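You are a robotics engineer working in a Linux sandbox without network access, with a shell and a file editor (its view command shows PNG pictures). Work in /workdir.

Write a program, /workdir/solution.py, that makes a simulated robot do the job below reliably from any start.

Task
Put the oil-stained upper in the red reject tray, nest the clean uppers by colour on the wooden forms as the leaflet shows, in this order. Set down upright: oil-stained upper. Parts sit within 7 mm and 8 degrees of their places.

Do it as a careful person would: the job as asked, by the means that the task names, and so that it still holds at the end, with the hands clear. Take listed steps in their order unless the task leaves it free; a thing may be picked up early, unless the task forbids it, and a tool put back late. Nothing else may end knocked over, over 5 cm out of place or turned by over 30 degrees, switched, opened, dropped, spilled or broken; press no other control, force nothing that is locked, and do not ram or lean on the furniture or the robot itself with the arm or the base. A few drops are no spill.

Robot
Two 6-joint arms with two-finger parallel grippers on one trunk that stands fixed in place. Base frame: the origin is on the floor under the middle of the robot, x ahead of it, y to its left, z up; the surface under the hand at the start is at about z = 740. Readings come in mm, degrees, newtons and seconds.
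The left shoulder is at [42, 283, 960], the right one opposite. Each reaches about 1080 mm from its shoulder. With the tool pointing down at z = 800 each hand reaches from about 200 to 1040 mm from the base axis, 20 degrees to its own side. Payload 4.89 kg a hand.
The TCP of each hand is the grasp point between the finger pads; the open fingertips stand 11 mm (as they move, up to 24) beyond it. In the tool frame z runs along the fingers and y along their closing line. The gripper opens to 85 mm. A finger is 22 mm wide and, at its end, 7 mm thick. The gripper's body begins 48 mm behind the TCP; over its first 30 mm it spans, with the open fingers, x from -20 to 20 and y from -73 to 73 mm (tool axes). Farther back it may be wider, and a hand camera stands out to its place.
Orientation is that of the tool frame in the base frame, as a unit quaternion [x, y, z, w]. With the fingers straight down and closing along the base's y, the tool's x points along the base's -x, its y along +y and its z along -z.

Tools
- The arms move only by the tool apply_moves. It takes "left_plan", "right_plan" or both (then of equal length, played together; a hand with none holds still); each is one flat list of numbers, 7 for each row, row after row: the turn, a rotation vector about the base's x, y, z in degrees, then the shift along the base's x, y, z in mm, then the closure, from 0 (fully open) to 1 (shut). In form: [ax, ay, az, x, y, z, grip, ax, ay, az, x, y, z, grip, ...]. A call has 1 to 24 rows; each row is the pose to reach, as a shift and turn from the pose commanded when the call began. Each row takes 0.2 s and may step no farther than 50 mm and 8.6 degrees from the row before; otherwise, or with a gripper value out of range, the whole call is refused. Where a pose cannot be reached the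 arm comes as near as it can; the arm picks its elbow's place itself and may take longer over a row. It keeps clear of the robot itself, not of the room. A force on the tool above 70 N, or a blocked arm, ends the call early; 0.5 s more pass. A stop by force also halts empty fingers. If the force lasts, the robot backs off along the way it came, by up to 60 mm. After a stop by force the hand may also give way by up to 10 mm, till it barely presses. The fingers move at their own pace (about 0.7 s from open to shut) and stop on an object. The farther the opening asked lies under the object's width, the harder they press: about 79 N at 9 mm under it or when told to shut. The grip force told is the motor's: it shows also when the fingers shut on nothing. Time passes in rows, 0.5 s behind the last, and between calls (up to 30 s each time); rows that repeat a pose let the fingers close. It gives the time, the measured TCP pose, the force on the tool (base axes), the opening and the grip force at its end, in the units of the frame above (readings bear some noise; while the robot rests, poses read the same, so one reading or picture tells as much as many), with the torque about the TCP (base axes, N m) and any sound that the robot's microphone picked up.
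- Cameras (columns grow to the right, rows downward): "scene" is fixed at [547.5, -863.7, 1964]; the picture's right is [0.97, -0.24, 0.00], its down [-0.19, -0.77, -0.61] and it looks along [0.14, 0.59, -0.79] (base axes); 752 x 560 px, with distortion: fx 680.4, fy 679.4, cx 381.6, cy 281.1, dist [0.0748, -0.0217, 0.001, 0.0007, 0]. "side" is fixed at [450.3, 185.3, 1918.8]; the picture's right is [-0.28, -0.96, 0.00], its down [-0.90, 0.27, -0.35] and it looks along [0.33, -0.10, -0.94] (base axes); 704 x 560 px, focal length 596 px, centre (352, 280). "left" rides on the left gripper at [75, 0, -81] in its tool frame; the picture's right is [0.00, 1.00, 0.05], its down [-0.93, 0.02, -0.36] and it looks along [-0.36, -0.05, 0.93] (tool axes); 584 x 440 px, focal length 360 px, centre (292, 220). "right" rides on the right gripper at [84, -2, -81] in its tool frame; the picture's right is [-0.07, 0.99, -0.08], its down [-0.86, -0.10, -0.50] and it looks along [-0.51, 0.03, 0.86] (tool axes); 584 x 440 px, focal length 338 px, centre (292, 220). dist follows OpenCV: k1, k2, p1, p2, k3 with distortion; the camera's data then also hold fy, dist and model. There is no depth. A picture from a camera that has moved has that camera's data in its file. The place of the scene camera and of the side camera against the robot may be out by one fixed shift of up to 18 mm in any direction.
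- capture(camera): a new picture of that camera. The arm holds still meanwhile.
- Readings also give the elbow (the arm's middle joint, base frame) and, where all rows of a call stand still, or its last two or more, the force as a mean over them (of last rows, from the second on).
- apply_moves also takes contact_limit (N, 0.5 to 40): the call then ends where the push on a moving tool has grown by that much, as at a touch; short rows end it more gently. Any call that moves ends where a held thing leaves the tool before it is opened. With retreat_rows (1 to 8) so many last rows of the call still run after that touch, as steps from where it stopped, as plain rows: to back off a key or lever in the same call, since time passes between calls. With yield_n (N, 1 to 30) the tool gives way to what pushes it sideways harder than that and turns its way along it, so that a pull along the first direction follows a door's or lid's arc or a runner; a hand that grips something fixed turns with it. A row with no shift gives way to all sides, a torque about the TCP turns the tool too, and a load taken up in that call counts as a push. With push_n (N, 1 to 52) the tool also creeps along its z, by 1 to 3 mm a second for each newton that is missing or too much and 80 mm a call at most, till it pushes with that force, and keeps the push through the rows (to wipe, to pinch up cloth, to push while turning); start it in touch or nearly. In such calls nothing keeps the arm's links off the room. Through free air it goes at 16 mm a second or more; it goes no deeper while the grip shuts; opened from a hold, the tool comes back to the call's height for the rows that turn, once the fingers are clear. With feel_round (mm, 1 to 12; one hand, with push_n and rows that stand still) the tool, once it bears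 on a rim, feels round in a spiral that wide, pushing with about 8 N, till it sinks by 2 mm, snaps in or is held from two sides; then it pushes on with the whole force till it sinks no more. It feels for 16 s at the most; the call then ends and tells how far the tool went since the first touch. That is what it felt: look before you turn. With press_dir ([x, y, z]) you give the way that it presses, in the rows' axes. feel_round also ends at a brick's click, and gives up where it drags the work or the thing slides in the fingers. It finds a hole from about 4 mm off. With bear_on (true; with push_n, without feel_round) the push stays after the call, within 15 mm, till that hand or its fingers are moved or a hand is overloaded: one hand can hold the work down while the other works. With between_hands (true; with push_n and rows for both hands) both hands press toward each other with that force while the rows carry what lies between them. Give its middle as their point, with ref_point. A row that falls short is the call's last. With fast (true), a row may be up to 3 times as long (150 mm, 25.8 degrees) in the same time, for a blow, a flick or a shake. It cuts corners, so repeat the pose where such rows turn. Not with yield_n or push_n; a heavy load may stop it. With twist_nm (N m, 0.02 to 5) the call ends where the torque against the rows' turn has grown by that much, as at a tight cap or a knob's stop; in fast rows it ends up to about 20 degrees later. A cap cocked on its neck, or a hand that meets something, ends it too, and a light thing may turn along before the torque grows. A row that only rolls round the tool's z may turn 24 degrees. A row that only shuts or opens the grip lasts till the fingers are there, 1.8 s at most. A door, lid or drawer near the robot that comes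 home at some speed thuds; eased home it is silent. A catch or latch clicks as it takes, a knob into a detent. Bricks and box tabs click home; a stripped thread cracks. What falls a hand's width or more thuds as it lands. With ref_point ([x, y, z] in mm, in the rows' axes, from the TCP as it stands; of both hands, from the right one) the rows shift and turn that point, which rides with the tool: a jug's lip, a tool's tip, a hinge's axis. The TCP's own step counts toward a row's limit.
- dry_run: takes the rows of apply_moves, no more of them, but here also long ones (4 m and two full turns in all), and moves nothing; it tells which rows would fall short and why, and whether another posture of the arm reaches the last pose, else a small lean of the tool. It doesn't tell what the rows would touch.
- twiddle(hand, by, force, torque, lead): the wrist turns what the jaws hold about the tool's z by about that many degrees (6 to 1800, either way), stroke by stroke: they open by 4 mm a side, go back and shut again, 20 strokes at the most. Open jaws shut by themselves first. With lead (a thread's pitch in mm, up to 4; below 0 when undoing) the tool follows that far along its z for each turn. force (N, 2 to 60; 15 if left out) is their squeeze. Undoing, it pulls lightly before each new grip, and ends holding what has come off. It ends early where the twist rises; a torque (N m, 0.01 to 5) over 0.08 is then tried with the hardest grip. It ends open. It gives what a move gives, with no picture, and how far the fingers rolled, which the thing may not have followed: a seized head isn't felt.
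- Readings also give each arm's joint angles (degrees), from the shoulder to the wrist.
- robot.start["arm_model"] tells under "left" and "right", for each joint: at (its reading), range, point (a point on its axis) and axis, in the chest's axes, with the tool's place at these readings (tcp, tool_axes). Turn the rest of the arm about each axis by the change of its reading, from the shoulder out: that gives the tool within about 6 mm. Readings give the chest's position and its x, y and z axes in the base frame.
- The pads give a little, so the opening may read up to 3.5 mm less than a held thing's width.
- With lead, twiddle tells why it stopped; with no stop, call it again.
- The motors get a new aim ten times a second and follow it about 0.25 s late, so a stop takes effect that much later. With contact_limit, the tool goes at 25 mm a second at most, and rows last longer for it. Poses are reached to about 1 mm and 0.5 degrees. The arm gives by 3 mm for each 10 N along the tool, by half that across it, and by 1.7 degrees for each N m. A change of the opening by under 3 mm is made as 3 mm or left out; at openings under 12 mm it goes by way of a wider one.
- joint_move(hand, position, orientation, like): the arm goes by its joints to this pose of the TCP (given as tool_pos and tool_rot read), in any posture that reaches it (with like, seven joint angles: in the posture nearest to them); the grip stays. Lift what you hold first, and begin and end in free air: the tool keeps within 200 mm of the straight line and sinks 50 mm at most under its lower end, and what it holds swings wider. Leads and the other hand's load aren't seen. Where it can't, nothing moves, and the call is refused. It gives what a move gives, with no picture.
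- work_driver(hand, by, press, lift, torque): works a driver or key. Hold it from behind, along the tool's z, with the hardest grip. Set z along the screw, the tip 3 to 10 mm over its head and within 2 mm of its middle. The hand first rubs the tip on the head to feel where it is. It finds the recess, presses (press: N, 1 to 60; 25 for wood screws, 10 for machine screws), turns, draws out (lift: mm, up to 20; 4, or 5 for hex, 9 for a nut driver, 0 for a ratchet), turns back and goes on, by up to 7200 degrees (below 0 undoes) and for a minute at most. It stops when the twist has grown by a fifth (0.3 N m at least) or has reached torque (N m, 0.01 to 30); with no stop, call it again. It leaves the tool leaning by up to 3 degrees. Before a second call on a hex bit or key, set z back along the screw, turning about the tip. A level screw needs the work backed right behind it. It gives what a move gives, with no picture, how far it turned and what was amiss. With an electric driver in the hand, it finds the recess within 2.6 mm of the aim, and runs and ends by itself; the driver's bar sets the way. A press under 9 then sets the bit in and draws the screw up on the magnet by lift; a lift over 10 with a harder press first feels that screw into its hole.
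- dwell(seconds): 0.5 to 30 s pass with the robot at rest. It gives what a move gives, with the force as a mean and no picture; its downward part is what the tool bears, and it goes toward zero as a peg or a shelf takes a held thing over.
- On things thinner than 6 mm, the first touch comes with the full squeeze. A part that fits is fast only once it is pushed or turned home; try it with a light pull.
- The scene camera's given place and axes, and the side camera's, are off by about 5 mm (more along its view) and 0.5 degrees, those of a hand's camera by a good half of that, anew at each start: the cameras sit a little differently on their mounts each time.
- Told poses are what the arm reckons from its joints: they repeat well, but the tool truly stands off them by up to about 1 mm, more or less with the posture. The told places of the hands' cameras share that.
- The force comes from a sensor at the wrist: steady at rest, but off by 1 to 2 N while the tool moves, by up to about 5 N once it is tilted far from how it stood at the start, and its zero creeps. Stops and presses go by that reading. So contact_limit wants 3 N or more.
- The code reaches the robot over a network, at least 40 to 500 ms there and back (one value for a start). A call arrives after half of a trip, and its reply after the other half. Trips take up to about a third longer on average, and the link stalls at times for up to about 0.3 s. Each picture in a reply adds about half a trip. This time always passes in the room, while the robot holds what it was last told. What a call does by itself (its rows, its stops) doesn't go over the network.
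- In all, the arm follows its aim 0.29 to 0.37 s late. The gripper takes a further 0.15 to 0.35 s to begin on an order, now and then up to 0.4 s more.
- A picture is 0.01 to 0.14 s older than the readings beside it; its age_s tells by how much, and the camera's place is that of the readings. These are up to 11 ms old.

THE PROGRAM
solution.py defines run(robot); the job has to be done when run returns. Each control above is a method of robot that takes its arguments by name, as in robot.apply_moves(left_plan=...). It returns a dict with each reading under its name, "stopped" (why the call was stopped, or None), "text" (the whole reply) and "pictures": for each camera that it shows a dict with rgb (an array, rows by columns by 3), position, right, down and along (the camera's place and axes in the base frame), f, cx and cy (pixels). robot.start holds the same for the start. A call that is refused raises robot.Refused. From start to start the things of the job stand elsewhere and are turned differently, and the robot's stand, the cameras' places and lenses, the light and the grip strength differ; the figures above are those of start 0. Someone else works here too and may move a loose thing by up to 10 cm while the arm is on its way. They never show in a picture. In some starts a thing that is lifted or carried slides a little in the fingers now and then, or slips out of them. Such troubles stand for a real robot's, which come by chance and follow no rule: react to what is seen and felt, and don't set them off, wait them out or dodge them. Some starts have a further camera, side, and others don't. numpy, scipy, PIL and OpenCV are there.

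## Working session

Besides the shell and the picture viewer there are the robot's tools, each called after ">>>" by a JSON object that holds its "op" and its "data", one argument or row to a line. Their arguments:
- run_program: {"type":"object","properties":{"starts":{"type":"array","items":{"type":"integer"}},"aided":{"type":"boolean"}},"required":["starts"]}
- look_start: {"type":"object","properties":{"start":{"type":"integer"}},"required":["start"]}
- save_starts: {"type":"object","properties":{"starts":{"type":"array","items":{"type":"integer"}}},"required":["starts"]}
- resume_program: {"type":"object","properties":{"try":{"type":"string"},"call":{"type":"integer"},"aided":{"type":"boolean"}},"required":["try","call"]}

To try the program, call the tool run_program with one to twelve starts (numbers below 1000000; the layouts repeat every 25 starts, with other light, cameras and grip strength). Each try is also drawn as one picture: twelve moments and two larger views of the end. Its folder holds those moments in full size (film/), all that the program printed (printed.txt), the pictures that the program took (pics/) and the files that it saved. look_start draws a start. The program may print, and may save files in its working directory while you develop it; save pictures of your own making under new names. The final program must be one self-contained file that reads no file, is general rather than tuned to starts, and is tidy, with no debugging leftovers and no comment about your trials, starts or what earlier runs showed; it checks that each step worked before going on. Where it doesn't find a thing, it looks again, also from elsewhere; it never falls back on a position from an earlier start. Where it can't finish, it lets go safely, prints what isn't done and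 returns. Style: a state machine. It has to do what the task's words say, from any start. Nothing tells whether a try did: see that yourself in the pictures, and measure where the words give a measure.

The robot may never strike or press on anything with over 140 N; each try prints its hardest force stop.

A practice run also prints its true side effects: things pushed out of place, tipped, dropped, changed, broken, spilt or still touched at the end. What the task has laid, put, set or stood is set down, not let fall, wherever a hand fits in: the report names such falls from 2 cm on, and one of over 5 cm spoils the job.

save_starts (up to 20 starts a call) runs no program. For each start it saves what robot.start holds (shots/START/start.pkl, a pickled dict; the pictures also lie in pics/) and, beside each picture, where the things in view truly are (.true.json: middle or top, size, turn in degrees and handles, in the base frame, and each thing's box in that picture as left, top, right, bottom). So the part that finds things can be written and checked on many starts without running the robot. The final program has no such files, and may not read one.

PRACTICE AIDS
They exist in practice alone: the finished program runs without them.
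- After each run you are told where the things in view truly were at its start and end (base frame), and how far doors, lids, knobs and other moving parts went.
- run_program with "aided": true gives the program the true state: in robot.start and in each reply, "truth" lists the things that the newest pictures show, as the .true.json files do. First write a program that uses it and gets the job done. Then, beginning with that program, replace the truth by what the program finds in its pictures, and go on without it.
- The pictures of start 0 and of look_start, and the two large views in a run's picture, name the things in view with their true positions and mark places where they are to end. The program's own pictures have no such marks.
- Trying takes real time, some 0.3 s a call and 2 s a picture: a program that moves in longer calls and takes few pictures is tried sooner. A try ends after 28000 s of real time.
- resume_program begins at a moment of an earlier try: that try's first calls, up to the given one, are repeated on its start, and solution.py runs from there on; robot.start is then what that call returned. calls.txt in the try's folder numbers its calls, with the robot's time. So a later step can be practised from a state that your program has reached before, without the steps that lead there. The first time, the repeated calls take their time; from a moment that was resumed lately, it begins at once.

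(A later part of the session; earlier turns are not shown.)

```bash
cd /workdir && cat src/a_kin.py src/b_pic.py src/c_shape.py src/d_fit.py
```

```text
"""Reject the oil-stained shoe upper, then nest the clean ones by colour on their forms.

Lengths are in mm and angles in degrees, in the robot's base frame, unless a name says otherwise.
"""
from dataclasses import dataclass, replace
from functools import lru_cache
from itertools import product

import cv2
import numpy as np
from scipy import ndimage
from scipy.interpolate import CubicSpline, RectBivariateSpline
from scipy.spatial import cKDTree
from scipy.spatial.transform import Rotation

# ------------------------------------------------------------------------------------------------
# Poses and the arms' kinematics
# ------------------------------------------------------------------------------------------------

HANDS = ("left", "right")
OTHER = {"left": "right", "right": "left"}
SIDE = {"left": 1.0, "right": -1.0}
UP = np.array([0.0, 0.0, 1.0])
POINTING_DOWN = np.diag([-1.0, 1.0, -1.0])

SHOULDER = np.array([60.0, -420.0, 960.0])      # of the right arm; the left is its mirror image
UPPER_ARM, FOREARM, WRIST_OFFSET, WRIST_LINK, TOOL_LENGTH = 425.0, 392.0, 134.0, 100.0, 242.0
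JOINT_LOW = np.array([-100.0, -35.0, 9.0, 15.0, 30.0, -170.0])
JOINT_HIGH = np.array([55.0, 105.0, 148.0, 215.0, 150.0, 170.0])


def turn(axis, degrees):
    return Rotation.from_rotvec(np.asarray(axis, float) * degrees, degrees=True).as_matrix()


def turn_z(degrees):
    c, s = np.cos(np.radians(degrees)), np.sin(np.radians(degrees))
    return np.array([[c, -s, 0.0], [s, c, 0.0], [0.0, 0.0, 1.0]])


def wrap(degrees):
    return (degrees + 180.0) % 360.0 - 180.0


def angle_between(rot_a, rot_b):
    return np.degrees(np.arccos(np.clip((np.sum(rot_a * rot_b) - 1) / 2, -1, 1)))


def tool_rot(yaw, lean=0.0):
    """Fingers down, camera looking along yaw; with lean the fingers point that way too."""
    return turn_z(yaw) @ turn((0, -1, 0), lean) @ POINTING_DOWN


@dataclass(frozen=True, eq=False)
class Pose:
    pos: np.ndarray
    rot: np.ndarray

    @staticmethod
    def flat(x, y, z, yaw):
        return Pose(np.array([x, y, z], float), turn_z(yaw))

    def __matmul__(self, other):
        return Pose(self.pos + self.rot @ other.pos, self.rot @ other.rot)

    def inverse(self):
        return Pose(-self.rot.T @ self.pos, self.rot.T)

    def apply(self, points):
        return np.asarray(points) @ self.rot.T + self.pos

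    def local(self, points):
        return (np.asarray(points) - self.pos) @ self.rot

    def shifted(self, shift):
        return Pose(self.pos + shift, self.rot)

    def raised(self, height):
        return self.shifted(height * UP)

    def stood_at(self, height):
        return Pose.flat(*self.pos[:2], height, self.yaw)

    def toward(self, other, share):
        vector = Rotation.from_matrix(other.rot @ self.rot.T).as_rotvec()
        return Pose(self.pos + share * (other.pos - self.pos),
                    Rotation.from_rotvec(share * vector).as_matrix() @ self.rot)

    def distance(self, other):
        return np.linalg.norm(self.pos - other.pos)

    def is_near(self, other, distance, angle):
        return self.distance(other) <= distance and angle_between(self.rot, other.rot) <= angle

    @property
    def yaw(self):
        return np.degrees(np.arctan2(self.rot[1, 0], self.rot[0, 0]))

    @property
    def tilt(self):
        return np.degrees(np.arccos(np.clip(self.rot[2, 2], -1, 1)))


def mirror(hand):
    return np.array([1.0, -SIDE[hand], 1.0])


def shoulder(hand):
    return SHOULDER * mirror(hand)


def solve_joints(hand, tool, slack=0.0):
    """The six joint angles for a tool pose with the elbow up, or None if out of reach."""
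    flip = mirror(hand)
    along, across = tool.rot[:, 2] * flip, tool.rot[:, 0] * flip
    wrist = tool.pos * flip - TOOL_LENGTH * along - SHOULDER
    radius = np.hypot(wrist[0], wrist[1])
    if radius < 1.5 * WRIST_OFFSET:
        return None
    swing = np.arctan2(wrist[1], wrist[0]) - np.arcsin(WRIST_OFFSET / radius)
    out = np.array([np.cos(swing), np.sin(swing), 0.0])
    bend = np.arccos(np.clip(along[1] * out[0] - along[0] * out[1], -1, 1))
    pitch = np.arctan2(-along @ out, -along[2])
    link = out * np.cos(pitch) - UP * np.sin(pitch)
    reach, rise = (wrist - WRIST_LINK * link) @ out, (wrist - WRIST_LINK * link)[2]
    cosine = (reach ** 2 + rise ** 2 - UPPER_ARM ** 2 - FOREARM ** 2) / (2 * UPPER_ARM * FOREARM)
    if abs(cosine) >= 1:
        return None
    elbow = np.arccos(cosine)
    lift = np.arctan2(reach, rise) - np.arctan2(FOREARM * np.sin(elbow), UPPER_ARM + FOREARM * cosine)
    roll = np.arctan2(np.linalg.det([across, link, along]), -link @ across)
    joints = np.degrees([swing, lift, elbow, lift + elbow - pitch, bend, roll])
    return joints if np.all((joints > JOINT_LOW - slack) & (joints < JOINT_HIGH + slack)) else None


def arm_chain(hand, joints):
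    """The tool pose and the arm's corner points, from the elbow to the last wrist joint."""
    swing, lift, elbow, wrist, bend, roll = np.radians(joints)
    out = np.array([np.cos(swing), np.sin(swing), 0.0])
    inward = np.array([-out[1], out[0], 0.0])
    pitch = lift + elbow - wrist
    link = out * np.cos(pitch) - UP * np.sin(pitch)
    along = inward * np.cos(bend) - (UP * np.cos(pitch) + out * np.sin(pitch)) * np.sin(bend)
    across = -link * np.cos(roll) - np.cross(along, link) * np.sin(roll)
    corners = [SHOULDER + UPPER_ARM * (out * np.sin(lift) + UP * np.cos(lift))]
    corners.append(corners[-1] + FOREARM * (out * np.sin(lift + elbow) + UP * np.cos(lift + elbow)))
    corners.append(corners[-1] + WRIST_OFFSET * inward)
    corners.append(corners[-1] + WRIST_LINK * link)
    flip = mirror(hand)
    along, across, corners = along * flip, across * flip, np.array(corners) * flip
    rot = np.column_stack([across, np.cross(along, across), along])
    return Pose(corners[-1] + TOOL_LENGTH * along, rot), corners


def box_corners(xs, ys, zs):
    return np.array([(x, y, z) for x in xs for y in ys for z in zs], float)


def finger_tip(opening):
    return 13.0 + 11.0 * np.sqrt(max(0.0, 1 - (opening / 85.5) ** 2))


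def gripper_boxes(opening):
    """The fingers, their links and the gripper's body as boxes in the tool frame."""
    half, tip = opening / 2, finger_tip(opening)
    boxes = [box_corners((-39, 39), (-46, 46), (-120, -62))]
    for side in (-1, 1):
        boxes.append(box_corners((-13, 13), (side * (half - 2), side * (half + 11)), (tip - 44, tip)))
        boxes.append(box_corners((-16, 16), (side * (half + 2), side * (half + 22)), (tip - 60, tip - 18)))
        boxes.append(np.vstack([
            box_corners((-22, 22), (side * (half - 3), side * (half + 26)), (tip - 44,)),
            box_corners((-22, 22), (side * 4, side * (half / 2 + 54)), (-66,))]))
    return boxes


# ------------------------------------------------------------------------------------------------
# Pictures
# ------------------------------------------------------------------------------------------------

def fill_hull(mask, pixels):
    hull = cv2.convexHull(np.round(np.clip(pixels, -9000, 9000) * 16).astype(np.int32))
    cv2.fillConvexPoly(mask, hull, 1, shift=4)


def grow(mask, pixels):
    kernel = cv2.getStructuringElement(cv2.MORPH_ELLIPSE, (2 * pixels + 1,) * 2)
    return cv2.dilate(mask.astype(np.uint8), kernel) > 0


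class Picture:
    """A hand camera's picture, with colours taken relative to the grey table top.

    mount is the camera's shared, estimated error on its bracket: a shift and a turn in its own axes.
    cast is how grey looks to that camera; if it is not known yet, the picture has to show mostly the table.
    """

    def __init__(self, data, hand, tool, opening, mount, cast=None):
        self.hand, self.tool, self.mount = hand, tool, mount
        left, _, right = np.linalg.svd(np.column_stack([data["right"], data["down"], data["along"]]))
        self.told = Pose(np.array(data["position"], float), left @ right)
        self.focal = np.array([data["f"], data.get("fy", data["f"])])
        self.centre = np.array([data["cx"], data["cy"]]) - 0.5
        self.distortion = np.asarray(data.get("dist", ()), float)
        self.update_camera()
        rgb = cv2.GaussianBlur(np.asarray(data["rgb"], np.float32), (0, 0), 0.7)
        self.shape = rgb.shape[:2]
        self.fingers = grow(self.silhouette([tool.apply(b) for b in gripper_boxes(opening)]), 3)
        pale = self._pale_pixels(rgb, 0.62)
        self.cast = np.median(pale / pale[:, 1:2], axis=0) if cast is None else cast
        self.colour = rgb / self.cast / np.median(self._pale_pixels(rgb / self.cast, 0.85))

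    def update_camera(self):
        self.camera = self.told @ Pose(self.mount[:3], turn(self.mount[3:], 1.0))

    def _pale_pixels(self, rgb, greyness):
        pixels = rgb[::3, ::3][~self.fingers[::3, ::3]]
        peak = pixels.max(1)
        pale = (pixels.min(1) > greyness * peak) & (peak > 60)
        if pale.sum() < 200:
            return np.full((1, 3), 170, np.float32)
        return pixels[pale & (peak > 0.6 * np.percentile(peak[pale], 90))]

    def project(self, points):
        local = self.camera.local(points)
        plane = local[..., :2] / np.maximum(local[..., 2:], 5.0)
        if self.distortion.any():
            k1, k2, p1, p2, k3 = self.distortion
            x, y = np.clip(plane[..., 0], -1.3, 1.3), np.clip(plane[..., 1], -1.3, 1.3)
            r2 = x * x + y * y
            radial = r2 * (k1 + r2 * (k2 + r2 * k3))
            plane = plane + np.stack([x * radial + 2 * p1 * x * y + p2 * (r2 + 2 * x * x),
                                      y * radial + 2 * p2 * x * y + p1 * (r2 + 2 * y * y)], -1)
        return plane * self.focal + self.centre

    def silhouette(self, convex_parts):
        mask = np.zeros(self.shape, np.uint8)
        for part in convex_parts:
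            if self.camera.local(part)[:, 2].max() > 20:
                fill_hull(mask, self.project(part))
        return mask

    @staticmethod
    def read(image, pixels, outside=0.0):
        """An image's values at any array of pixel positions."""
        shape = pixels.shape[:-1]
        flat = pixels.reshape(-1, 2).astype(np.float32)
        flat = np.pad(flat, ((0, -len(flat) % 512 + 512 * (len(flat) == 0)), (0, 0))).reshape(-1, 512, 2)
        values = cv2.remap(image.astype(np.float32, copy=False), flat, None, cv2.INTER_LINEAR,
                           borderMode=cv2.BORDER_CONSTANT, borderValue=(outside,) * 4)
        return values.reshape((-1,) + image.shape[2:])[:int(np.prod(shape))].reshape(shape + image.shape[2:])

    def sees(self, pixels, hidden=None):
        hidden = self.fingers if hidden is None else hidden
        return self.read(hidden, pixels, outside=1.0) < 0.01

    def layer(self, name):
        """The mask of one class of colours."""
        red, green, blue = np.moveaxis(self.colour, -1, 0)
        if name == "dark":
            return np.maximum(red, blue) < 0.36
        if name == "warm":
            return (blue < 0.72 * red - 0.04) & (green - blue > 0.25 * (red - blue)) & (green < 1.05 * red)
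        if name == "red":
            return (green < 0.6 * red) & (red > 0.4) & (green - blue < 0.25 * (red - blue))
        if name == "table":
            return (np.abs(red - green) < 0.07 * green) & (np.abs(blue - green) < 0.1 * green) & (green > 0.45)
        raise ValueError(name)


# ------------------------------------------------------------------------------------------------
# The things and their shapes, at nominal size; each frame lies on the floor of its thing
# ------------------------------------------------------------------------------------------------

# An upper, toe toward +x, as rings from the bottom rim to the neck; the radii start at the toe.
RING_HEIGHTS = (0, 8, 16, 24, 32, 40, 48, 56, 66, 76, 84)
RING_CENTRES = (0, -3.6, -7.2, -11.2, -15.6, -20, -25, -30, -31.4, -32.9, -34)
RING_RADII = 0.1 * np.array([
    [732, 681, 581, 516, 492, 471, 464, 504, 584, 678, 730, 696, 602, 526, 480, 459, 475, 510, 566, 681],
    [664, 618, 534, 481, 459, 438, 437, 477, 549, 633, 682, 654, 573, 504, 457, 430, 435, 460, 510, 613],
    [595, 547, 474, 435, 413, 395, 399, 444, 512, 587, 633, 607, 533, 467, 422, 392, 390, 408, 454, 546],
    [528, 474, 406, 374, 355, 344, 356, 401, 467, 539, 585, 556, 486, 424, 379, 349, 344, 358, 399, 482],
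    [457, 398, 334, 309, 296, 294, 314, 358, 419, 487, 531, 503, 438, 381, 338, 309, 302, 312, 348, 419],
    [367, 319, 274, 258, 252, 257, 281, 322, 376, 431, 463, 447, 396, 345, 305, 279, 271, 278, 301, 348],
    [297, 265, 238, 227, 224, 233, 255, 287, 330, 372, 395, 388, 350, 309, 278, 256, 246, 248, 261, 289],
    [246, 234, 226, 217, 213, 219, 235, 256, 285, 314, 328, 327, 304, 277, 257, 243, 234, 231, 233, 244],
    [232, 222, 215, 204, 198, 203, 213, 229, 254, 281, 294, 293, 273, 252, 236, 225, 220, 219, 222, 230],
    [215, 207, 200, 189, 184, 187, 195, 208, 227, 250, 263, 262, 246, 229, 216, 209, 206, 206, 210, 215],
    [206, 198, 188, 177, 173, 175, 181, 191, 205, 224, 239, 238, 226, 212, 202, 197, 194, 196, 201, 206],
])
RADIUS_AT = RectBivariateSpline(RING_HEIGHTS, np.arange(-360, 720, 18), np.tile(RING_RADII, 3))
CENTRE_AT = CubicSpline(RING_HEIGHTS, RING_CENTRES)
NECK = np.array([-35.5, -1.0, 72.0])
NECK_WIDTH, TAB_WIDTH, LEATHER_THICKNESS = 51.0, 8.5, 2.0
NECK_TAPER = 0.42       # the neck's loss of width with height
PULL_TABS = np.array([[(-12.0, 0.0, 82.0), (-15.2, 0.0, 96.7)], [(-57.6, -1.5, 82.0), (-54.6, -1.5, 96.7)]])
UPPER_HEIGHT = 97.0
# As in the leaflet, each upper of a pile sits so much higher and hangs so much more toe down than the last.
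NEST_RISE, NEST_FAN = 12.8, 2.4
NOMINAL_SCALE = 1.04

# The board is made to the uppers' size. It bears two pads, the black one toward -y, and a form on each.
BOARD_HALF = np.array([92.5, 114.5])
BOARD_TOP = 11.5
PAD_HALF = np.array([86.5, 51.0])
PAD_CENTRES = {"black": -57.6, "brown": 57.6}
SEAT_AHEAD = 4.0

# The tray is made to the reject's size.
TRAY_HALF = np.array([105.5, 66.5])
TRAY_HEIGHT = 28.0
TRAY_FLOOR = 4.0

# The leaflet's stand, its front edge on the y axis and its back toward +x.
LEAFLET_HALF_WIDTH = 195.0
LEAFLET_SLOPE = np.array([0.5, 0.0, 0.866])
LEAFLET_LENGTH = 285.0


def upper_skin(heights, angles):
    heights, angles = np.broadcast_arrays(np.asarray(heights, float), angles)
    radii, cos, sin = RADIUS_AT.ev(heights, angles), np.cos(np.radians(angles)), np.sin(np.radians(angles))
    wave = (-5.5 + 0.8 * cos + 5.8 * cos ** 2) * (heights / 84) ** 5
    return np.stack([CENTRE_AT(heights) + radii * cos, radii * sin, heights + wave], -1)


def upper_slices(toe_band):
    """An upper as convex slices and two tabs, without the lowest toe_band mm at the toe."""
    angles = np.arange(-180, 180, 5.0)
    lowest = toe_band * np.clip(1 - ((angles - 3) / 85) ** 2, 0, 1)
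    rings = upper_skin(lowest + (84 - lowest) * np.linspace(0, 1, 22)[:, None], angles)
    tabs = [np.vstack([np.linspace(foot, tip, 6) + (0, y, 0) for y in (-4, 0, 4)]) for foot, tip in PULL_TABS]
    return [rings[i:i + 3 - (i == 20)].reshape(-1, 3) for i in range(0, 21, 2)] + tabs


def as_reject(points):
    """From a clean upper to the reject, which is cut for the other foot."""
    return points @ np.array([[1.0, -0.008, 0.0], [-0.033, -1.0, 0.0], [0.019, 0.0, 1.0]]) + (-3.2, 0.5, 0.0)


def nested(layers, scale, fan=NEST_FAN):
    """The pose of an upper in the frame of the one so many layers below it."""
    droop = turn((0, 1, 0), fan * layers)
    return Pose(scale * (NECK - droop @ NECK + NEST_RISE * layers * UP), droop)


def lattice(xs, ys, step=5.0):
    axes = [np.linspace(low, high, 1 + int(round((high - low) / step))) for low, high in (xs, ys)]
    return np.stack(np.meshgrid(*axes), -1).reshape(-1, 2)


def rectangle(half, height, centre=(0.0, 0.0), corner=1.0):
    """The edge of a level rectangle with round corners, as closely spaced points."""
    bends = [np.column_stack([np.cos(a), np.sin(a)]) for a in np.radians(
        np.linspace(0, 90, 5) + 90 * np.arange(4)[:, None])]
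    signs = ((1, 1), (-1, 1), (-1, -1), (1, -1))
    loop = np.vstack([(np.asarray(half) - corner) * sign + corner * bend for sign, bend in zip(signs, bends)])
    loop = np.vstack([loop, loop[:1]])
    run = np.append(0, np.cumsum(np.linalg.norm(np.diff(loop, axis=0), axis=1)))
    steps = np.arange(0, run[-1], 2.5)
    return np.column_stack([np.interp(steps, run, loop[:, 0]) + centre[0],
                            np.interp(steps, run, loop[:, 1]) + centre[1], np.full(len(steps), height)])


def form_slices():
    """A form, in the frame of the first upper that sits on it."""
    rings = upper_skin(np.linspace(24, 62, 7)[:, None], np.arange(-180, 180, 10.0)) * (0.96, 0.96, 1.0)
    rings[0, :, 2] = 0.0
    return [rings[i:i + 2].reshape(-1, 3) for i in range(6)]


LEAFLET_SHEET = lattice((0, LEAFLET_LENGTH), (-LEAFLET_HALF_WIDTH, LEAFLET_HALF_WIDTH), 10.0) @ np.array(
    [LEAFLET_SLOPE, (0, 1, 0)])
TONES = {"black": "dark", "tray": "red", "brown": "warm", "reject": "warm", "form": "warm", "board": "warm"}
BODIES = {"black": upper_slices(0.0), "brown": upper_slices(0.0), "reject": list(map(as_reject, upper_slices(0.0))),
          "tray": [np.vstack([rectangle(TRAY_HALF - 1, 0.0, corner=7), rectangle(TRAY_HALF, TRAY_HEIGHT, corner=7)])],
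          "board": [np.vstack([rectangle(BOARD_HALF, 0.0), rectangle(BOARD_HALF, BOARD_TOP)])], "form": form_slices()}
# The part of each thing that stands out against the table.
OUTLINES = {**BODIES, "brown": upper_slices(10.8), "reject": list(map(as_reject, upper_slices(10.8))),
            "board": [rectangle(PAD_HALF, BOARD_TOP, (0.0, PAD_CENTRES["black"]), 3.0)]}


@dataclass(eq=False)
class Thing:
    kind: str
    pose: Pose
    scale: float

    @property
    def home(self):
        return "tray" if self.kind == "reject" else self.kind

    @property
    def neck(self):
        return self.place(as_reject(NECK) if self.kind == "reject" else NECK)

    @property
    def middle(self):
        return self.place(UP * UPPER_HEIGHT / 2)

    def at(self, pose):
        return replace(self, pose=pose)

    def place(self, points):
        return self.pose.apply(np.asarray(points) * self.scale)

    def silhouette(self, picture, parts=None):
        return picture.silhouette([self.place(part) for part in parts or BODIES[self.kind]])


# ------------------------------------------------------------------------------------------------
# Fitting shapes to the edges in pictures
# ------------------------------------------------------------------------------------------------

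@dataclass
class Edges:
    """Where the edges in one picture lie against the outline of one thing."""
    gaps: np.ndarray        # from the outline out to the edge, in pixels or from close by in mm; NaN for none
    by_thing: np.ndarray    # the outline's change with the thing's shift, turn and scale
    by_mount: np.ndarray    # the same with the camera's shift and turn

    def weights(self, reach):
        return np.nan_to_num(1 / (1 + (self.gaps / (0.3 * reach)) ** 2))


def outline(thing, picture, hidden):
    """The visible points of a thing's outline, and the outward directions there in the picture."""
    parts = OUTLINES[thing.kind]
    contours = cv2.findContours(thing.silhouette(picture, parts), cv2.RETR_EXTERNAL, cv2.CHAIN_APPROX_NONE)[0]
    contour = max(contours, key=len, default=np.zeros((0, 1, 2)))[:, 0].astype(float)
    if len(contour) < 40:
        return np.zeros((0, 3)), np.zeros((0, 2))
    along = ndimage.gaussian_filter1d(contour, 3.0, axis=0, mode="wrap", order=1)
    along /= np.linalg.norm(along, axis=1, keepdims=True) + 1e-9
    step = max(3, len(contour) // 130)
    contour, along = contour[::step], along[::step]
    normals = along[:, ::-1] * (-1, 1)
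    visible = picture.sees(contour + 4 * normals, hidden) & picture.sees(contour - 2 * normals, hidden)
    contour, along, normals = contour[visible], along[visible], normals[visible]
    points = thing.place(np.vstack(parts))
    pixels = picture.project(points)
    near = cKDTree(pixels).query(contour, 10)[1]
    offsets = pixels[near] - contour[:, None]
    outward = np.einsum("nkd,nd->nk", offsets, normals) - 0.15 * np.abs(np.einsum("nkd,nd->nk", offsets, along))
    return points[near[np.arange(len(near)), outward.argmax(1)]], normals


def unlikeness(colours, kind):
    """A level that is low for the colours of a kind of thing and high for its surroundings."""
    red, green, blue = np.moveaxis(colours, -1, 0)
    return {"black": np.maximum(red, blue), "tray": blue, "board": red}.get(
        kind, np.maximum(blue, 1.3 * (red - 2 * green + blue) / (red + 0.12)))


def find_edges(thing, picture, hidden, reach):
    """Looks as far as reach to both sides of the outline for the step from thing to background."""
    points, normals = outline(thing, picture, hidden)
    if len(points) < 6:
        return None
    pixels = picture.project(points)
    steps = np.arange(-reach - 2, reach + 2.1, 0.5)
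    zoom = max(1.0, picture.focal[0] / picture.camera.local(points)[:, 2].mean())
    lines = pixels[:, None] + zoom * steps[:, None] * normals[:, None]
    levels = unlikeness(picture.read(picture.colour, lines, outside=np.nan), thing.kind)
    rises = np.nan_to_num((levels[:, 6:] - levels[:, :-6]) * (levels[:, :-6] < 0.55))
    rises = ndimage.gaussian_filter1d(rises, 1.0, axis=1) * picture.sees(lines[:, 3:-3], hidden)
    steps = steps[3:-3]
    best = (np.minimum(rises, 0.4) + 0.3 * rises - 0.12 * np.abs(steps) / reach).argmax(1)
    best = np.clip(best, 1, len(steps) - 2)
    before, peak, after = (rises[np.arange(len(best)), best + i] for i in (-1, 0, 1))
    gaps = steps[best] + np.clip(0.25 * (after - before) / np.maximum(2 * peak - before - after, 1e-4), -0.5, 0.5)
    gaps[(peak < 0.12) | (np.abs(gaps) > reach)] = np.nan
    slopes = np.stack([((picture.project(points + 0.1 * axis) - pixels) * normals).sum(1) * 10 / zoom
                       for axis in np.eye(3)], 1)
    arms, camera = points - thing.pose.pos, picture.camera
    by_thing = np.column_stack([slopes, np.radians(np.cross(arms, slopes)), (slopes * arms).sum(1) / thing.scale])
    by_mount = -np.hstack([slopes @ camera.rot, np.radians(np.cross(points - camera.pos, slopes)) @ camera.rot])
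    return Edges(gaps, by_thing, by_mount)


def hidden_by(picture, things):
    mask = picture.silhouette([thing.place(part) for thing in things for part in BODIES[thing.kind]])
    return (grow(mask, 2) | picture.fingers).astype(np.float32)


def confusion(thing, others, picture):
    """Where in a picture the edges of a thing cannot be told: behind others, or before like colours."""
    before, behind, own = [], [], thing.silhouette(picture) > 0
    for other in others:
        beneath = other.kind in ("board", "tray") or np.hypot(*(other.pose.pos - thing.pose.pos)[:2]) < 35
        nearer = picture.camera.distance(other.pose) < picture.camera.distance(thing.pose)
        if thing.kind in ("board", "tray") or nearer and not beneath:
            before.append(other)
        elif other.kind in ("black", "board") or TONES[other.kind] == TONES[thing.kind]:
            behind += map(other.place, (OUTLINES if thing.kind == "black" else BODIES)[other.kind])
    toe_band = ndimage.binary_opening(own & ~(thing.silhouette(picture, OUTLINES[thing.kind]) > 0))
    alike = grow(picture.silhouette(behind), 2) & ~grow(own, 1) & ~grow(toe_band, 5)
    return np.maximum(hidden_by(picture, before), alike)


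def nudge(thing, change):
    thing.pose = Pose(thing.pose.pos + change[:3], turn(change[3:6], 1.0) @ thing.pose.rot)
    thing.scale += change[6]


@dataclass
class Match:
    """How well a fitted outline lies on edges: the share that does, of so many points in view."""
    share: float
    points: int


UNMOVED = (1.0, 1.0, 0.01, 0.01, 0.01, 0.7, 1e-5)
GRIPPED = (1.0, 1.0, 1.0, 0.5, 0.5, 4.0, 1e-5)
STANDING = (300, 300, 0.01, 0.01, 0.01, 300, 1e-5)
ANY_SIZE = (300, 300, 2.0, 0.01, 0.01, 300, 0.02)
SEATED = (20, 20, 20, 5, 5, 20, 1e-5)
FALLEN = (30, 30, 30, 30, 30, 30, 1e-5)
WIDE, NEAR = (16, 16, 12, 8, 8, 5, 3), (8, 8, 5, 3)


def fit(thing, pictures, masks, freedom=STANDING, reaches=WIDE, pivot=(0.0, 0.0, 0.0)):
    """Moves a thing onto its edges. freedom tells how far its shift at the pivot, turn and scale may be off."""
    lever = np.eye(7)
    lever[:3, 3:6] = np.radians(np.cross(np.eye(3), thing.place(pivot) - thing.pose.pos)).T
    stiffness = lever.T / np.square(np.asarray(freedom, float)) @ lever
    moved, found = np.zeros(7), []
    for reach in reaches:
        found = [find_edges(thing, picture, mask, reach) for picture, mask in zip(pictures, masks)]
        found = [edges for edges in found if edges]
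        matrix, pull = stiffness + np.diag([0.05] * 6 + [500]), -stiffness @ moved
        for edges in found:
            weighted = 0.25 * edges.by_thing.T * edges.weights(reach)
            matrix, pull = matrix + weighted @ edges.by_thing, pull + weighted @ np.nan_to_num(edges.gaps)
        change = np.linalg.solve(matrix, pull)
        nudge(thing, change)
        moved += change
    gaps = np.concatenate([np.abs(edges.gaps) for edges in found] + [[]])
    return Match(float(np.mean(gaps < 2.0)) if len(gaps) else 0.0, len(gaps))


def calibrate(things, pictures, mounts):
    """Fits all standing things at once, with the table's height and the cameras' mounts.

    The board and the clean uppers share one size. Returns the table's height.
    """
    count = 14 + 4 * len(things)
    for reach in (8, 6, 4, 3, 3):
        matrix = np.diag([1e-3, 1.0] + [1 / 3.0 ** 2] * 3 + [1 / 0.3 ** 2] * 3 + [1 / 3.0 ** 2] * 3
                         + [1 / 0.3 ** 2] * 3 + [0.01, 0.01, 0.01, 100.0] * len(things))
        pull = np.zeros(count)
        pull[2:14] = -np.diag(matrix)[2:14] * np.concatenate([mounts[hand] for hand in HANDS])
        columns = []
        for index, thing in enumerate(things):
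            own = 14 + 4 * index
            columns.append([own, own + 1, 0, own + 2, own + 3 if thing.home == "tray" else 1])
        for picture in pictures:
            masks = [grow(thing.silhouette(picture), 2) for thing in things]
            cover = np.sum(masks, axis=0) + picture.fingers
            first = 2 + 6 * HANDS.index(picture.hand)
            for thing, mask, own in zip(things, masks, columns):
                edges = mask.any() and find_edges(thing, picture, (cover > mask).astype(np.float32), reach)
                if edges:
                    rows = np.hstack([edges.by_thing[:, [0, 1, 2, 5, 6]], edges.by_mount])
                    weighted, where = 0.1 * rows.T * edges.weights(reach), own + list(range(first, first + 6))
                    matrix[np.ix_(where, where)] += weighted @ rows
                    pull[where] += weighted @ np.nan_to_num(edges.gaps)
        change = np.linalg.solve(matrix, pull)
        for thing, own in zip(things, columns):
            nudge(thing, np.insert(change[own], 3, (0, 0)))
        for index, hand in enumerate(HANDS):
            mounts[hand] += change[2 + 6 * index:8 + 6 * index]
        for picture in pictures:
            picture.update_camera()
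    return things[0].pose.pos[2]
```

```bash
cd /workdir && cat src/e_find.py src/e_lost.py
```

```text
# ------------------------------------------------------------------------------------------------
# Finding things anywhere on the table
# ------------------------------------------------------------------------------------------------

CELL = 6.0
GRID = np.stack(np.meshgrid(np.arange(270, 1320, CELL), np.arange(-900, 840, CELL), indexing="ij"), -1)
EVERYWHERE = np.ones(GRID.shape[:2], bool)


def cell_of(points):
    index = np.round((np.asarray(points)[..., :2] - GRID[0, 0]) / CELL).astype(int)
    return tuple(np.moveaxis(np.clip(index, 0, np.array(GRID.shape[:2]) - 1), -1, 0))


def cells_around(point, radius):
    return np.linalg.norm(GRID - point[:2], axis=-1) < radius


def votes(pictures, colours, points):
    """For each point, in how many pictures it is in view and in how many it has one of the colours."""
    views, hits = np.zeros((2,) + points.shape[:-1], np.float32)
    for picture in pictures:
        pixels = picture.project(points)
        seen = picture.sees(pixels)
        views += seen
        hits += seen * picture.read(np.any([picture.layer(name) for name in colours], axis=0), pixels)
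    return views, hits


def level(height):
    return np.dstack([GRID, np.full(GRID.shape[:2], height)])


def colour_share(pictures, colours, points):
    views, hits = votes(pictures, colours, points)
    return hits / np.maximum(views, 1)


def filled(pictures, colours, points):
    """Near 1 where every picture shows one of the colours, so that no view passes through."""
    views, hits = votes(pictures, colours, points)
    return np.where(views > 0, 0.2 ** (views - hits), 0.2).astype(np.float32)


def footprint(pose, xs, ys):
    local = pose.local(level(pose.pos[2]))
    return (local[..., 0] > xs[0]) & (local[..., 0] < xs[1]) & (local[..., 1] > ys[0]) & (local[..., 1] < ys[1])


def template_scores(probes, yaws):
    """The score of a template at every yaw and cell; a probe is a map, points on it and a weight."""
    scores = np.zeros((len(yaws),) + GRID.shape[:2], np.float32)
    for image, points, weight in probes:
        size = int(np.linalg.norm(points, axis=1).max() / CELL) + 1
        for score, yaw in zip(scores, yaws):
            kernel = np.zeros((2 * size + 1,) * 2, np.float32)
            cells = np.round(points @ turn_z(yaw)[:2, :2].T / CELL).astype(int) + size
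            np.add.at(kernel, tuple(cells.T), weight / len(points))
            score += cv2.filter2D(image, -1, kernel, borderType=cv2.BORDER_CONSTANT)
    return scores


def best_pose(probes, yaws, table, least, region=True):
    scores = template_scores(probes, yaws) * region
    yaw, row, column = np.unravel_index(scores.argmax(), scores.shape)
    log('score', scores.max())
    return Pose.flat(*GRID[row, column], table, yaws[yaw]) if scores.max() > least else None


def find_board(pictures, table):
    dark, warm = (colour_share(pictures, [name], level(table + BOARD_TOP)) for name in ("dark", "warm"))
    pad = lattice((-50, 86), (-104, -12))
    probes = [(dark, pad[np.hypot((pad[:, 0] - 3) / 60, (pad[:, 1] + 59) / 40) > 1], 1.0),
              (dark, lattice((-90, 90), (0, 112)), -0.5),
              (warm, lattice((-92, 92), (0, 114)), 1.0),
              (warm, lattice((-30, 35), (-78, -38)), 0.5),
              (warm + dark, np.vstack([lattice((x, x + 12), (-110, 110)) for x in (-120, 108)]), -0.7)]
    pose = best_pose(probes, np.arange(-180, 180, 4), table, 1.3)
    return pose and Thing("board", pose, NOMINAL_SCALE)


def find_forms(pictures, board):
    """The two forms by colour. Their heels point to the lettered end of the board."""
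    ends = [np.insert(lattice((x - 10, x + 10), (-95, -22), 2.0), 2, BOARD_TOP, axis=1) for x in (-74, 74)]
    letters = [colour_share(pictures, ["table"], board.place(end)).mean() for end in ends]
    toes = 1 if letters[0] > letters[1] else -1
    return {colour: Thing("form", Pose(board.place((toes * SEAT_AHEAD, side, BOARD_TOP)),
                                       turn_z(board.pose.yaw + 90 * (1 - toes))), board.scale)
            for colour, side in PAD_CENTRES.items()}


def find_tray(pictures, table):
    red = colour_share(pictures, ["red"], level(table + TRAY_HEIGHT / 2))
    probes = [(red, lattice((-108, 108), (-66, 66)), 1.0), (red, rectangle(TRAY_HALF + 22, 0)[:, :2], -1.0)]
    pose = best_pose(probes, np.arange(-90, 90, 4), table, 0.5)
    return pose and Thing("tray", pose, NOMINAL_SCALE)


def find_leaflet(pictures, table, board):
    """The leaflet's stand behind the board, found by the two rows of dark figures on its sheet."""
    probes = []
    for slope, figures, gaps in ((68, (142, 45, -45, -125, -160), (185, 94, 0, -90, -192)),
                                 (190, (142, 45, -45, -140), (188, 94, 0, -93, -188))):
        x, _, z = slope * LEAFLET_SLOPE
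        printed = filled(pictures, ["dark", "warm"], level(table + z))
        probes += [(printed, np.vstack([lattice((x - 6, x + 6), (y - 12, y + 12)) for y in figures]), 1.0),
                   (printed, np.vstack([lattice((x - 20, x + 20), (y - 3, y + 3)) for y in gaps]), -1.0)]
    yaw = (board.pose.yaw + 90) % 180 - 90
    behind = footprint(Pose(board.pose.pos, turn_z(yaw)), (100, 350), (-200, 200))
    return best_pose(probes, [yaw], table, 0.4, behind)


def tone_share(upper, pictures):
    """How much of an upper shows the tone of its kind."""
    vamp = upper.place(upper_skin(np.arange(16, 60, 6)[:, None], np.arange(-180, 180, 15)))
    views, hits = votes(pictures, [TONES[upper.kind]], vamp)
    return hits.sum() / max(views.sum(), 1)


def upper_candidates(pictures, table, scale, region):
    """Places in the region where something shaped like a standing upper is, each with likely yaws."""
    angles, probes = np.arange(-180, 180, 10), []
    for height in (12, 30, 50, 72):
        image = filled(pictures, ["dark", "warm"], level(table + scale * height))
        ring = scale * upper_skin(height, angles)[:, :2]
        middle = ring.mean(0)
        outward = (ring - middle) / np.linalg.norm(ring - middle, axis=1, keepdims=True)
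        probes += [(image, np.vstack([middle + share * (ring - middle) for share in (0.3, 0.6, 0.75, 0.9)]), 0.25),
                   (image, np.vstack([ring + gap * outward for gap in (10, 16, 24)]), -0.2)]
    yaws = np.arange(-180, 180, 10)
    scores = template_scores(probes, yaws)
    best, found = scores.max(0) * region, []
    while best.max() > 0.3 and len(found) < 20:
        row, column = np.unravel_index(best.argmax(), best.shape)
        log('cand', GRID[row, column], best.max())
        near = scores[:, max(row - 3, 0):row + 4, max(column - 3, 0):column + 4].max(axis=(1, 2))
        peaks = np.flatnonzero(near == ndimage.maximum_filter1d(near, 7, mode="wrap"))
        found.append([Pose.flat(*GRID[row, column], table, yaws[i]) for i in peaks[np.argsort(-near[peaks])][:3]])
        best[np.linalg.norm(found[-1][0].local(level(table))[..., :2] / (105, 80), axis=-1) < 1] = 0
    return found


def find_uppers(pictures, table, scale, region, others, least_share):
    """The standing uppers in a region of the table that are not among the others."""
    candidates = upper_candidates(pictures, table, scale, region)
    uppers = [max((Thing(kind, poses[0], scale) for kind in PAD_CENTRES), key=lambda upper: tone_share(upper, pictures))
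              for poses in candidates]
    for upper, poses in zip(list(uppers), candidates):
        uppers.remove(upper)
        views = [picture for picture in pictures if upper.silhouette(picture).any()]
        masks = [hidden_by(picture, uppers + others) for picture in views]
        trials = [Thing(upper.kind, pose, scale) for pose in poses]
        matches = [fit(trial, views, masks, ANY_SIZE) for trial in trials]
        match, trial = max(zip(matches, trials), key=lambda pair: pair[0].share)
        log(upper.kind, trial.pose.pos, round(trial.pose.yaw), [(round(m.share, 2), m.points) for m in matches])
        if match.share > least_share and match.points > 40:
            uppers.append(upper.at(trial.pose.stood_at(table)))
    return uppers


def stain_share(upper, pictures, others):
    """The share of an upper's plain leather that looks soaked."""
    heights, angles = np.meshgrid(np.arange(14.0, 45, 2), np.arange(-180.0, 180, 4))
    plain = (heights < 29) | (np.abs(angles) < 45)
    heights, angles = heights[plain], angles[plain]
    skin = upper_skin(heights, angles)
    normals = np.cross(upper_skin(heights, angles + 1) - skin, upper_skin(heights + 1, angles) - skin)
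    normals = normals / np.linalg.norm(normals, axis=1, keepdims=True) @ upper.pose.rot.T
    points, views, soaked = upper.place(skin), np.zeros(len(skin)), np.zeros(len(skin))
    for picture in pictures:
        rays, pixels = picture.camera.pos - points, picture.project(points)
        facing = (rays * normals).sum(1) > 0.3 * np.linalg.norm(rays, axis=1)
        neck = picture.silhouette([upper.place(part) for part in BODIES[upper.kind][7:]])
        nearer = [thing for thing in others
                  if picture.camera.distance(thing.pose) < picture.camera.distance(upper.pose) + 40]
        seen = facing & picture.sees(pixels, np.maximum(hidden_by(picture, nearer), grow(neck, 2)))
        if seen.sum() > 60:
            colours = picture.read(picture.colour, pixels)
            warmth = colours[:, 0] - colours[:, 2]
            views += seen
            soaked += seen & (warmth < 0.45 * np.percentile(warmth[seen], 70)) & (colours[:, 2] < 0.5)
    return np.mean(soaked > 0.6 * views)


# ------------------------------------------------------------------------------------------------
# Finding an upper that has fallen, however it lies
# ------------------------------------------------------------------------------------------------

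BULK = np.array([-12.0, 0.0, 32.0])     # about the middle of an upper's volume


def shell_patches():
    """Patches that cover an upper and its opening: their middles, and their normals times their areas."""
    heights, angles = (grid.ravel() for grid in np.meshgrid(np.arange(6, 84, 12), np.arange(-180, 180, 24)))
    leather = (heights > 10) | (np.abs(angles) > 65)
    heights, angles = heights[leather], angles[leather]
    areas = np.cross(upper_skin(heights, angles + 12) - upper_skin(heights, angles - 12),
                     upper_skin(heights + 6, angles) - upper_skin(heights - 6, angles))
    opening = np.vstack([share * upper_skin(0, np.arange(-180, 180, 36)) - (5, 0, 0) for share in (0.42, 0.82)])
    return np.vstack([upper_skin(heights, angles), opening]), np.vstack([areas] + [520 * UP] * len(opening))


PATCHES, PATCH_AREAS = shell_patches()


class Evidence:
    """What speaks for and against a further upper of a kind, pixel by pixel, beside the known things."""

    def __init__(self, pictures, kind, scene):
        self.leaflet = scene.leaflet
        self.views = [(picture, self.weigh(picture, TONES[kind], scene.things(), scene.heaps)) for picture in pictures]

    def weigh(self, picture, tone, things, heaps):
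        """Two images: the evidence, and the distance of any tall thing that may hide the upper."""
        expected, distance = np.full(picture.shape, "none"), np.full(picture.shape, 3000.0)
        ranges = {thing: 3000.0 if thing.kind in ("board", "tray") else
                  np.linalg.norm(thing.middle - picture.camera.pos) + 30 * (thing.kind == "form") for thing in things}
        for thing in sorted(things, key=ranges.get, reverse=True):
            shown = thing.silhouette(picture) > 0
            expected[shown], distance[shown] = TONES[thing.kind], ranges[thing]
            if thing.kind == "board":
                expected[thing.silhouette(picture, OUTLINES["board"]) > 0] = "dark"
        trust = 1 - 0.4 * picture.silhouette([self.leaflet.apply(LEAFLET_SHEET)])
        trust[grow(picture.silhouette(heaps), 20) & (expected == "none")] = 0
        weight = np.where((picture.colour.max(-1) < 0.55) & ~picture.layer("warm"), -0.2, -1.0)
        for name, strength in (("dark", 0.4 * (expected != "warm")), (tone, 1.0)):
            weight = np.where(picture.layer(name), (strength - grow(expected == name, 2)) * trust, weight)
        weight = cv2.GaussianBlur(ndimage.maximum_filter(weight, 3) * ~picture.fingers, (0, 0), 2.5)
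        return np.dstack([weight, distance]).astype(np.float32)

    def strongest(self, table, region):
        """The point above a region of the table that most pictures show as unexplained, if any."""
        heights = table + np.arange(20, 170, 12)
        points = np.stack([level(height)[::2, ::2] for height in heights], 2)
        total, views = np.zeros((2,) + points.shape[:-1])
        for picture, image in self.views:
            pixels = picture.project(points)
            weight = picture.read(image, pixels)[..., 0]
            total, views = total + np.minimum(weight, 2 * weight), views + picture.sees(pixels)
        total *= self.leaflet.local(points) @ np.cross(LEAFLET_SLOPE, (0, 1, 0)) > 20 - np.maximum(
            np.abs(self.leaflet.local(points)[..., 1]) - LEAFLET_HALF_WIDTH, 0) * 20
        score = ndimage.gaussian_filter(np.maximum(total - 1, 0) / (views + 2), 1.6) * region[::2, ::2, None]
        log('   strongest', points[np.unravel_index(score.argmax(), score.shape)], score.max())
        return points[np.unravel_index(score.argmax(), score.shape)] if score.max() > 0.002 else None

    def scores(self, middles, rots, scale):
        """For many poses at once, how much area in mm^2 an upper there would explain in each picture."""
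        turned = rots.transpose(0, 2, 1)
        points, areas = middles[:, None] + scale * (PATCHES - BULK) @ turned, PATCH_AREAS @ turned
        total = np.zeros(len(middles))
        for picture, image in self.views:
            rays = middles - picture.camera.pos
            ranges = np.linalg.norm(rays, axis=1, keepdims=True)
            weight, cover = np.moveaxis(picture.read(image, picture.project(points)), -1, 0)
            total += (np.abs(areas @ (rays / ranges)[..., None])[..., 0] * weight * (cover > ranges - 35)).sum(1)
        return total / (2 * len(self.views))

    def likely_poses(self, around, table, scale):
        """The best few unlike poses near a point, bred from random ones by ever smaller changes."""
        random = np.random.default_rng(0)
        quaternions = random.normal(size=(3000, 4)) * np.repeat([(1, 1, 1, 1), (0.15, 0.15, 1, 1)], 1500, axis=0)
        middles, rots = around + random.normal(0, 18, (3000, 3)), Rotation.from_quat(quaternions).as_matrix()
        scores = self.scores(middles, rots, scale)
        for spread, count in zip(np.geomspace(14, 2.5, 14), np.geomspace(70, 16, 14).astype(int)):
            kept = unlike_best(scores, rots, count)
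            changes = random.normal(0, spread, (2, len(kept), 30, 3)) * (np.arange(30) > 0)[:, None]
            middles = (middles[kept, None] + 0.6 * changes[0]).reshape(-1, 3)
            rots = turn(changes[1].reshape(-1, 3), 1.0) @ np.repeat(rots[kept], 30, axis=0)
            middles[:, 2] = np.maximum(middles[:, 2], table - scale * (rots[:, 2] @ (PATCHES - BULK).T).min(1))
            scores = self.scores(middles, rots, scale)
        log('   likely', scores[unlike_best(scores, rots, 4)].round())
        return [Pose(middles[i] - scale * rots[i] @ BULK, rots[i]) for i in unlike_best(scores, rots, 16)]


def unlike_best(scores, rots, count):
    kept, scores = [], scores.copy()
    while len(kept) < count and np.isfinite(scores.max()):
        kept.append(scores.argmax())
        scores[(rots * rots[kept[-1]]).sum((1, 2)) > 1 + 2 * np.cos(np.radians(25))] = -np.inf
    return kept
```

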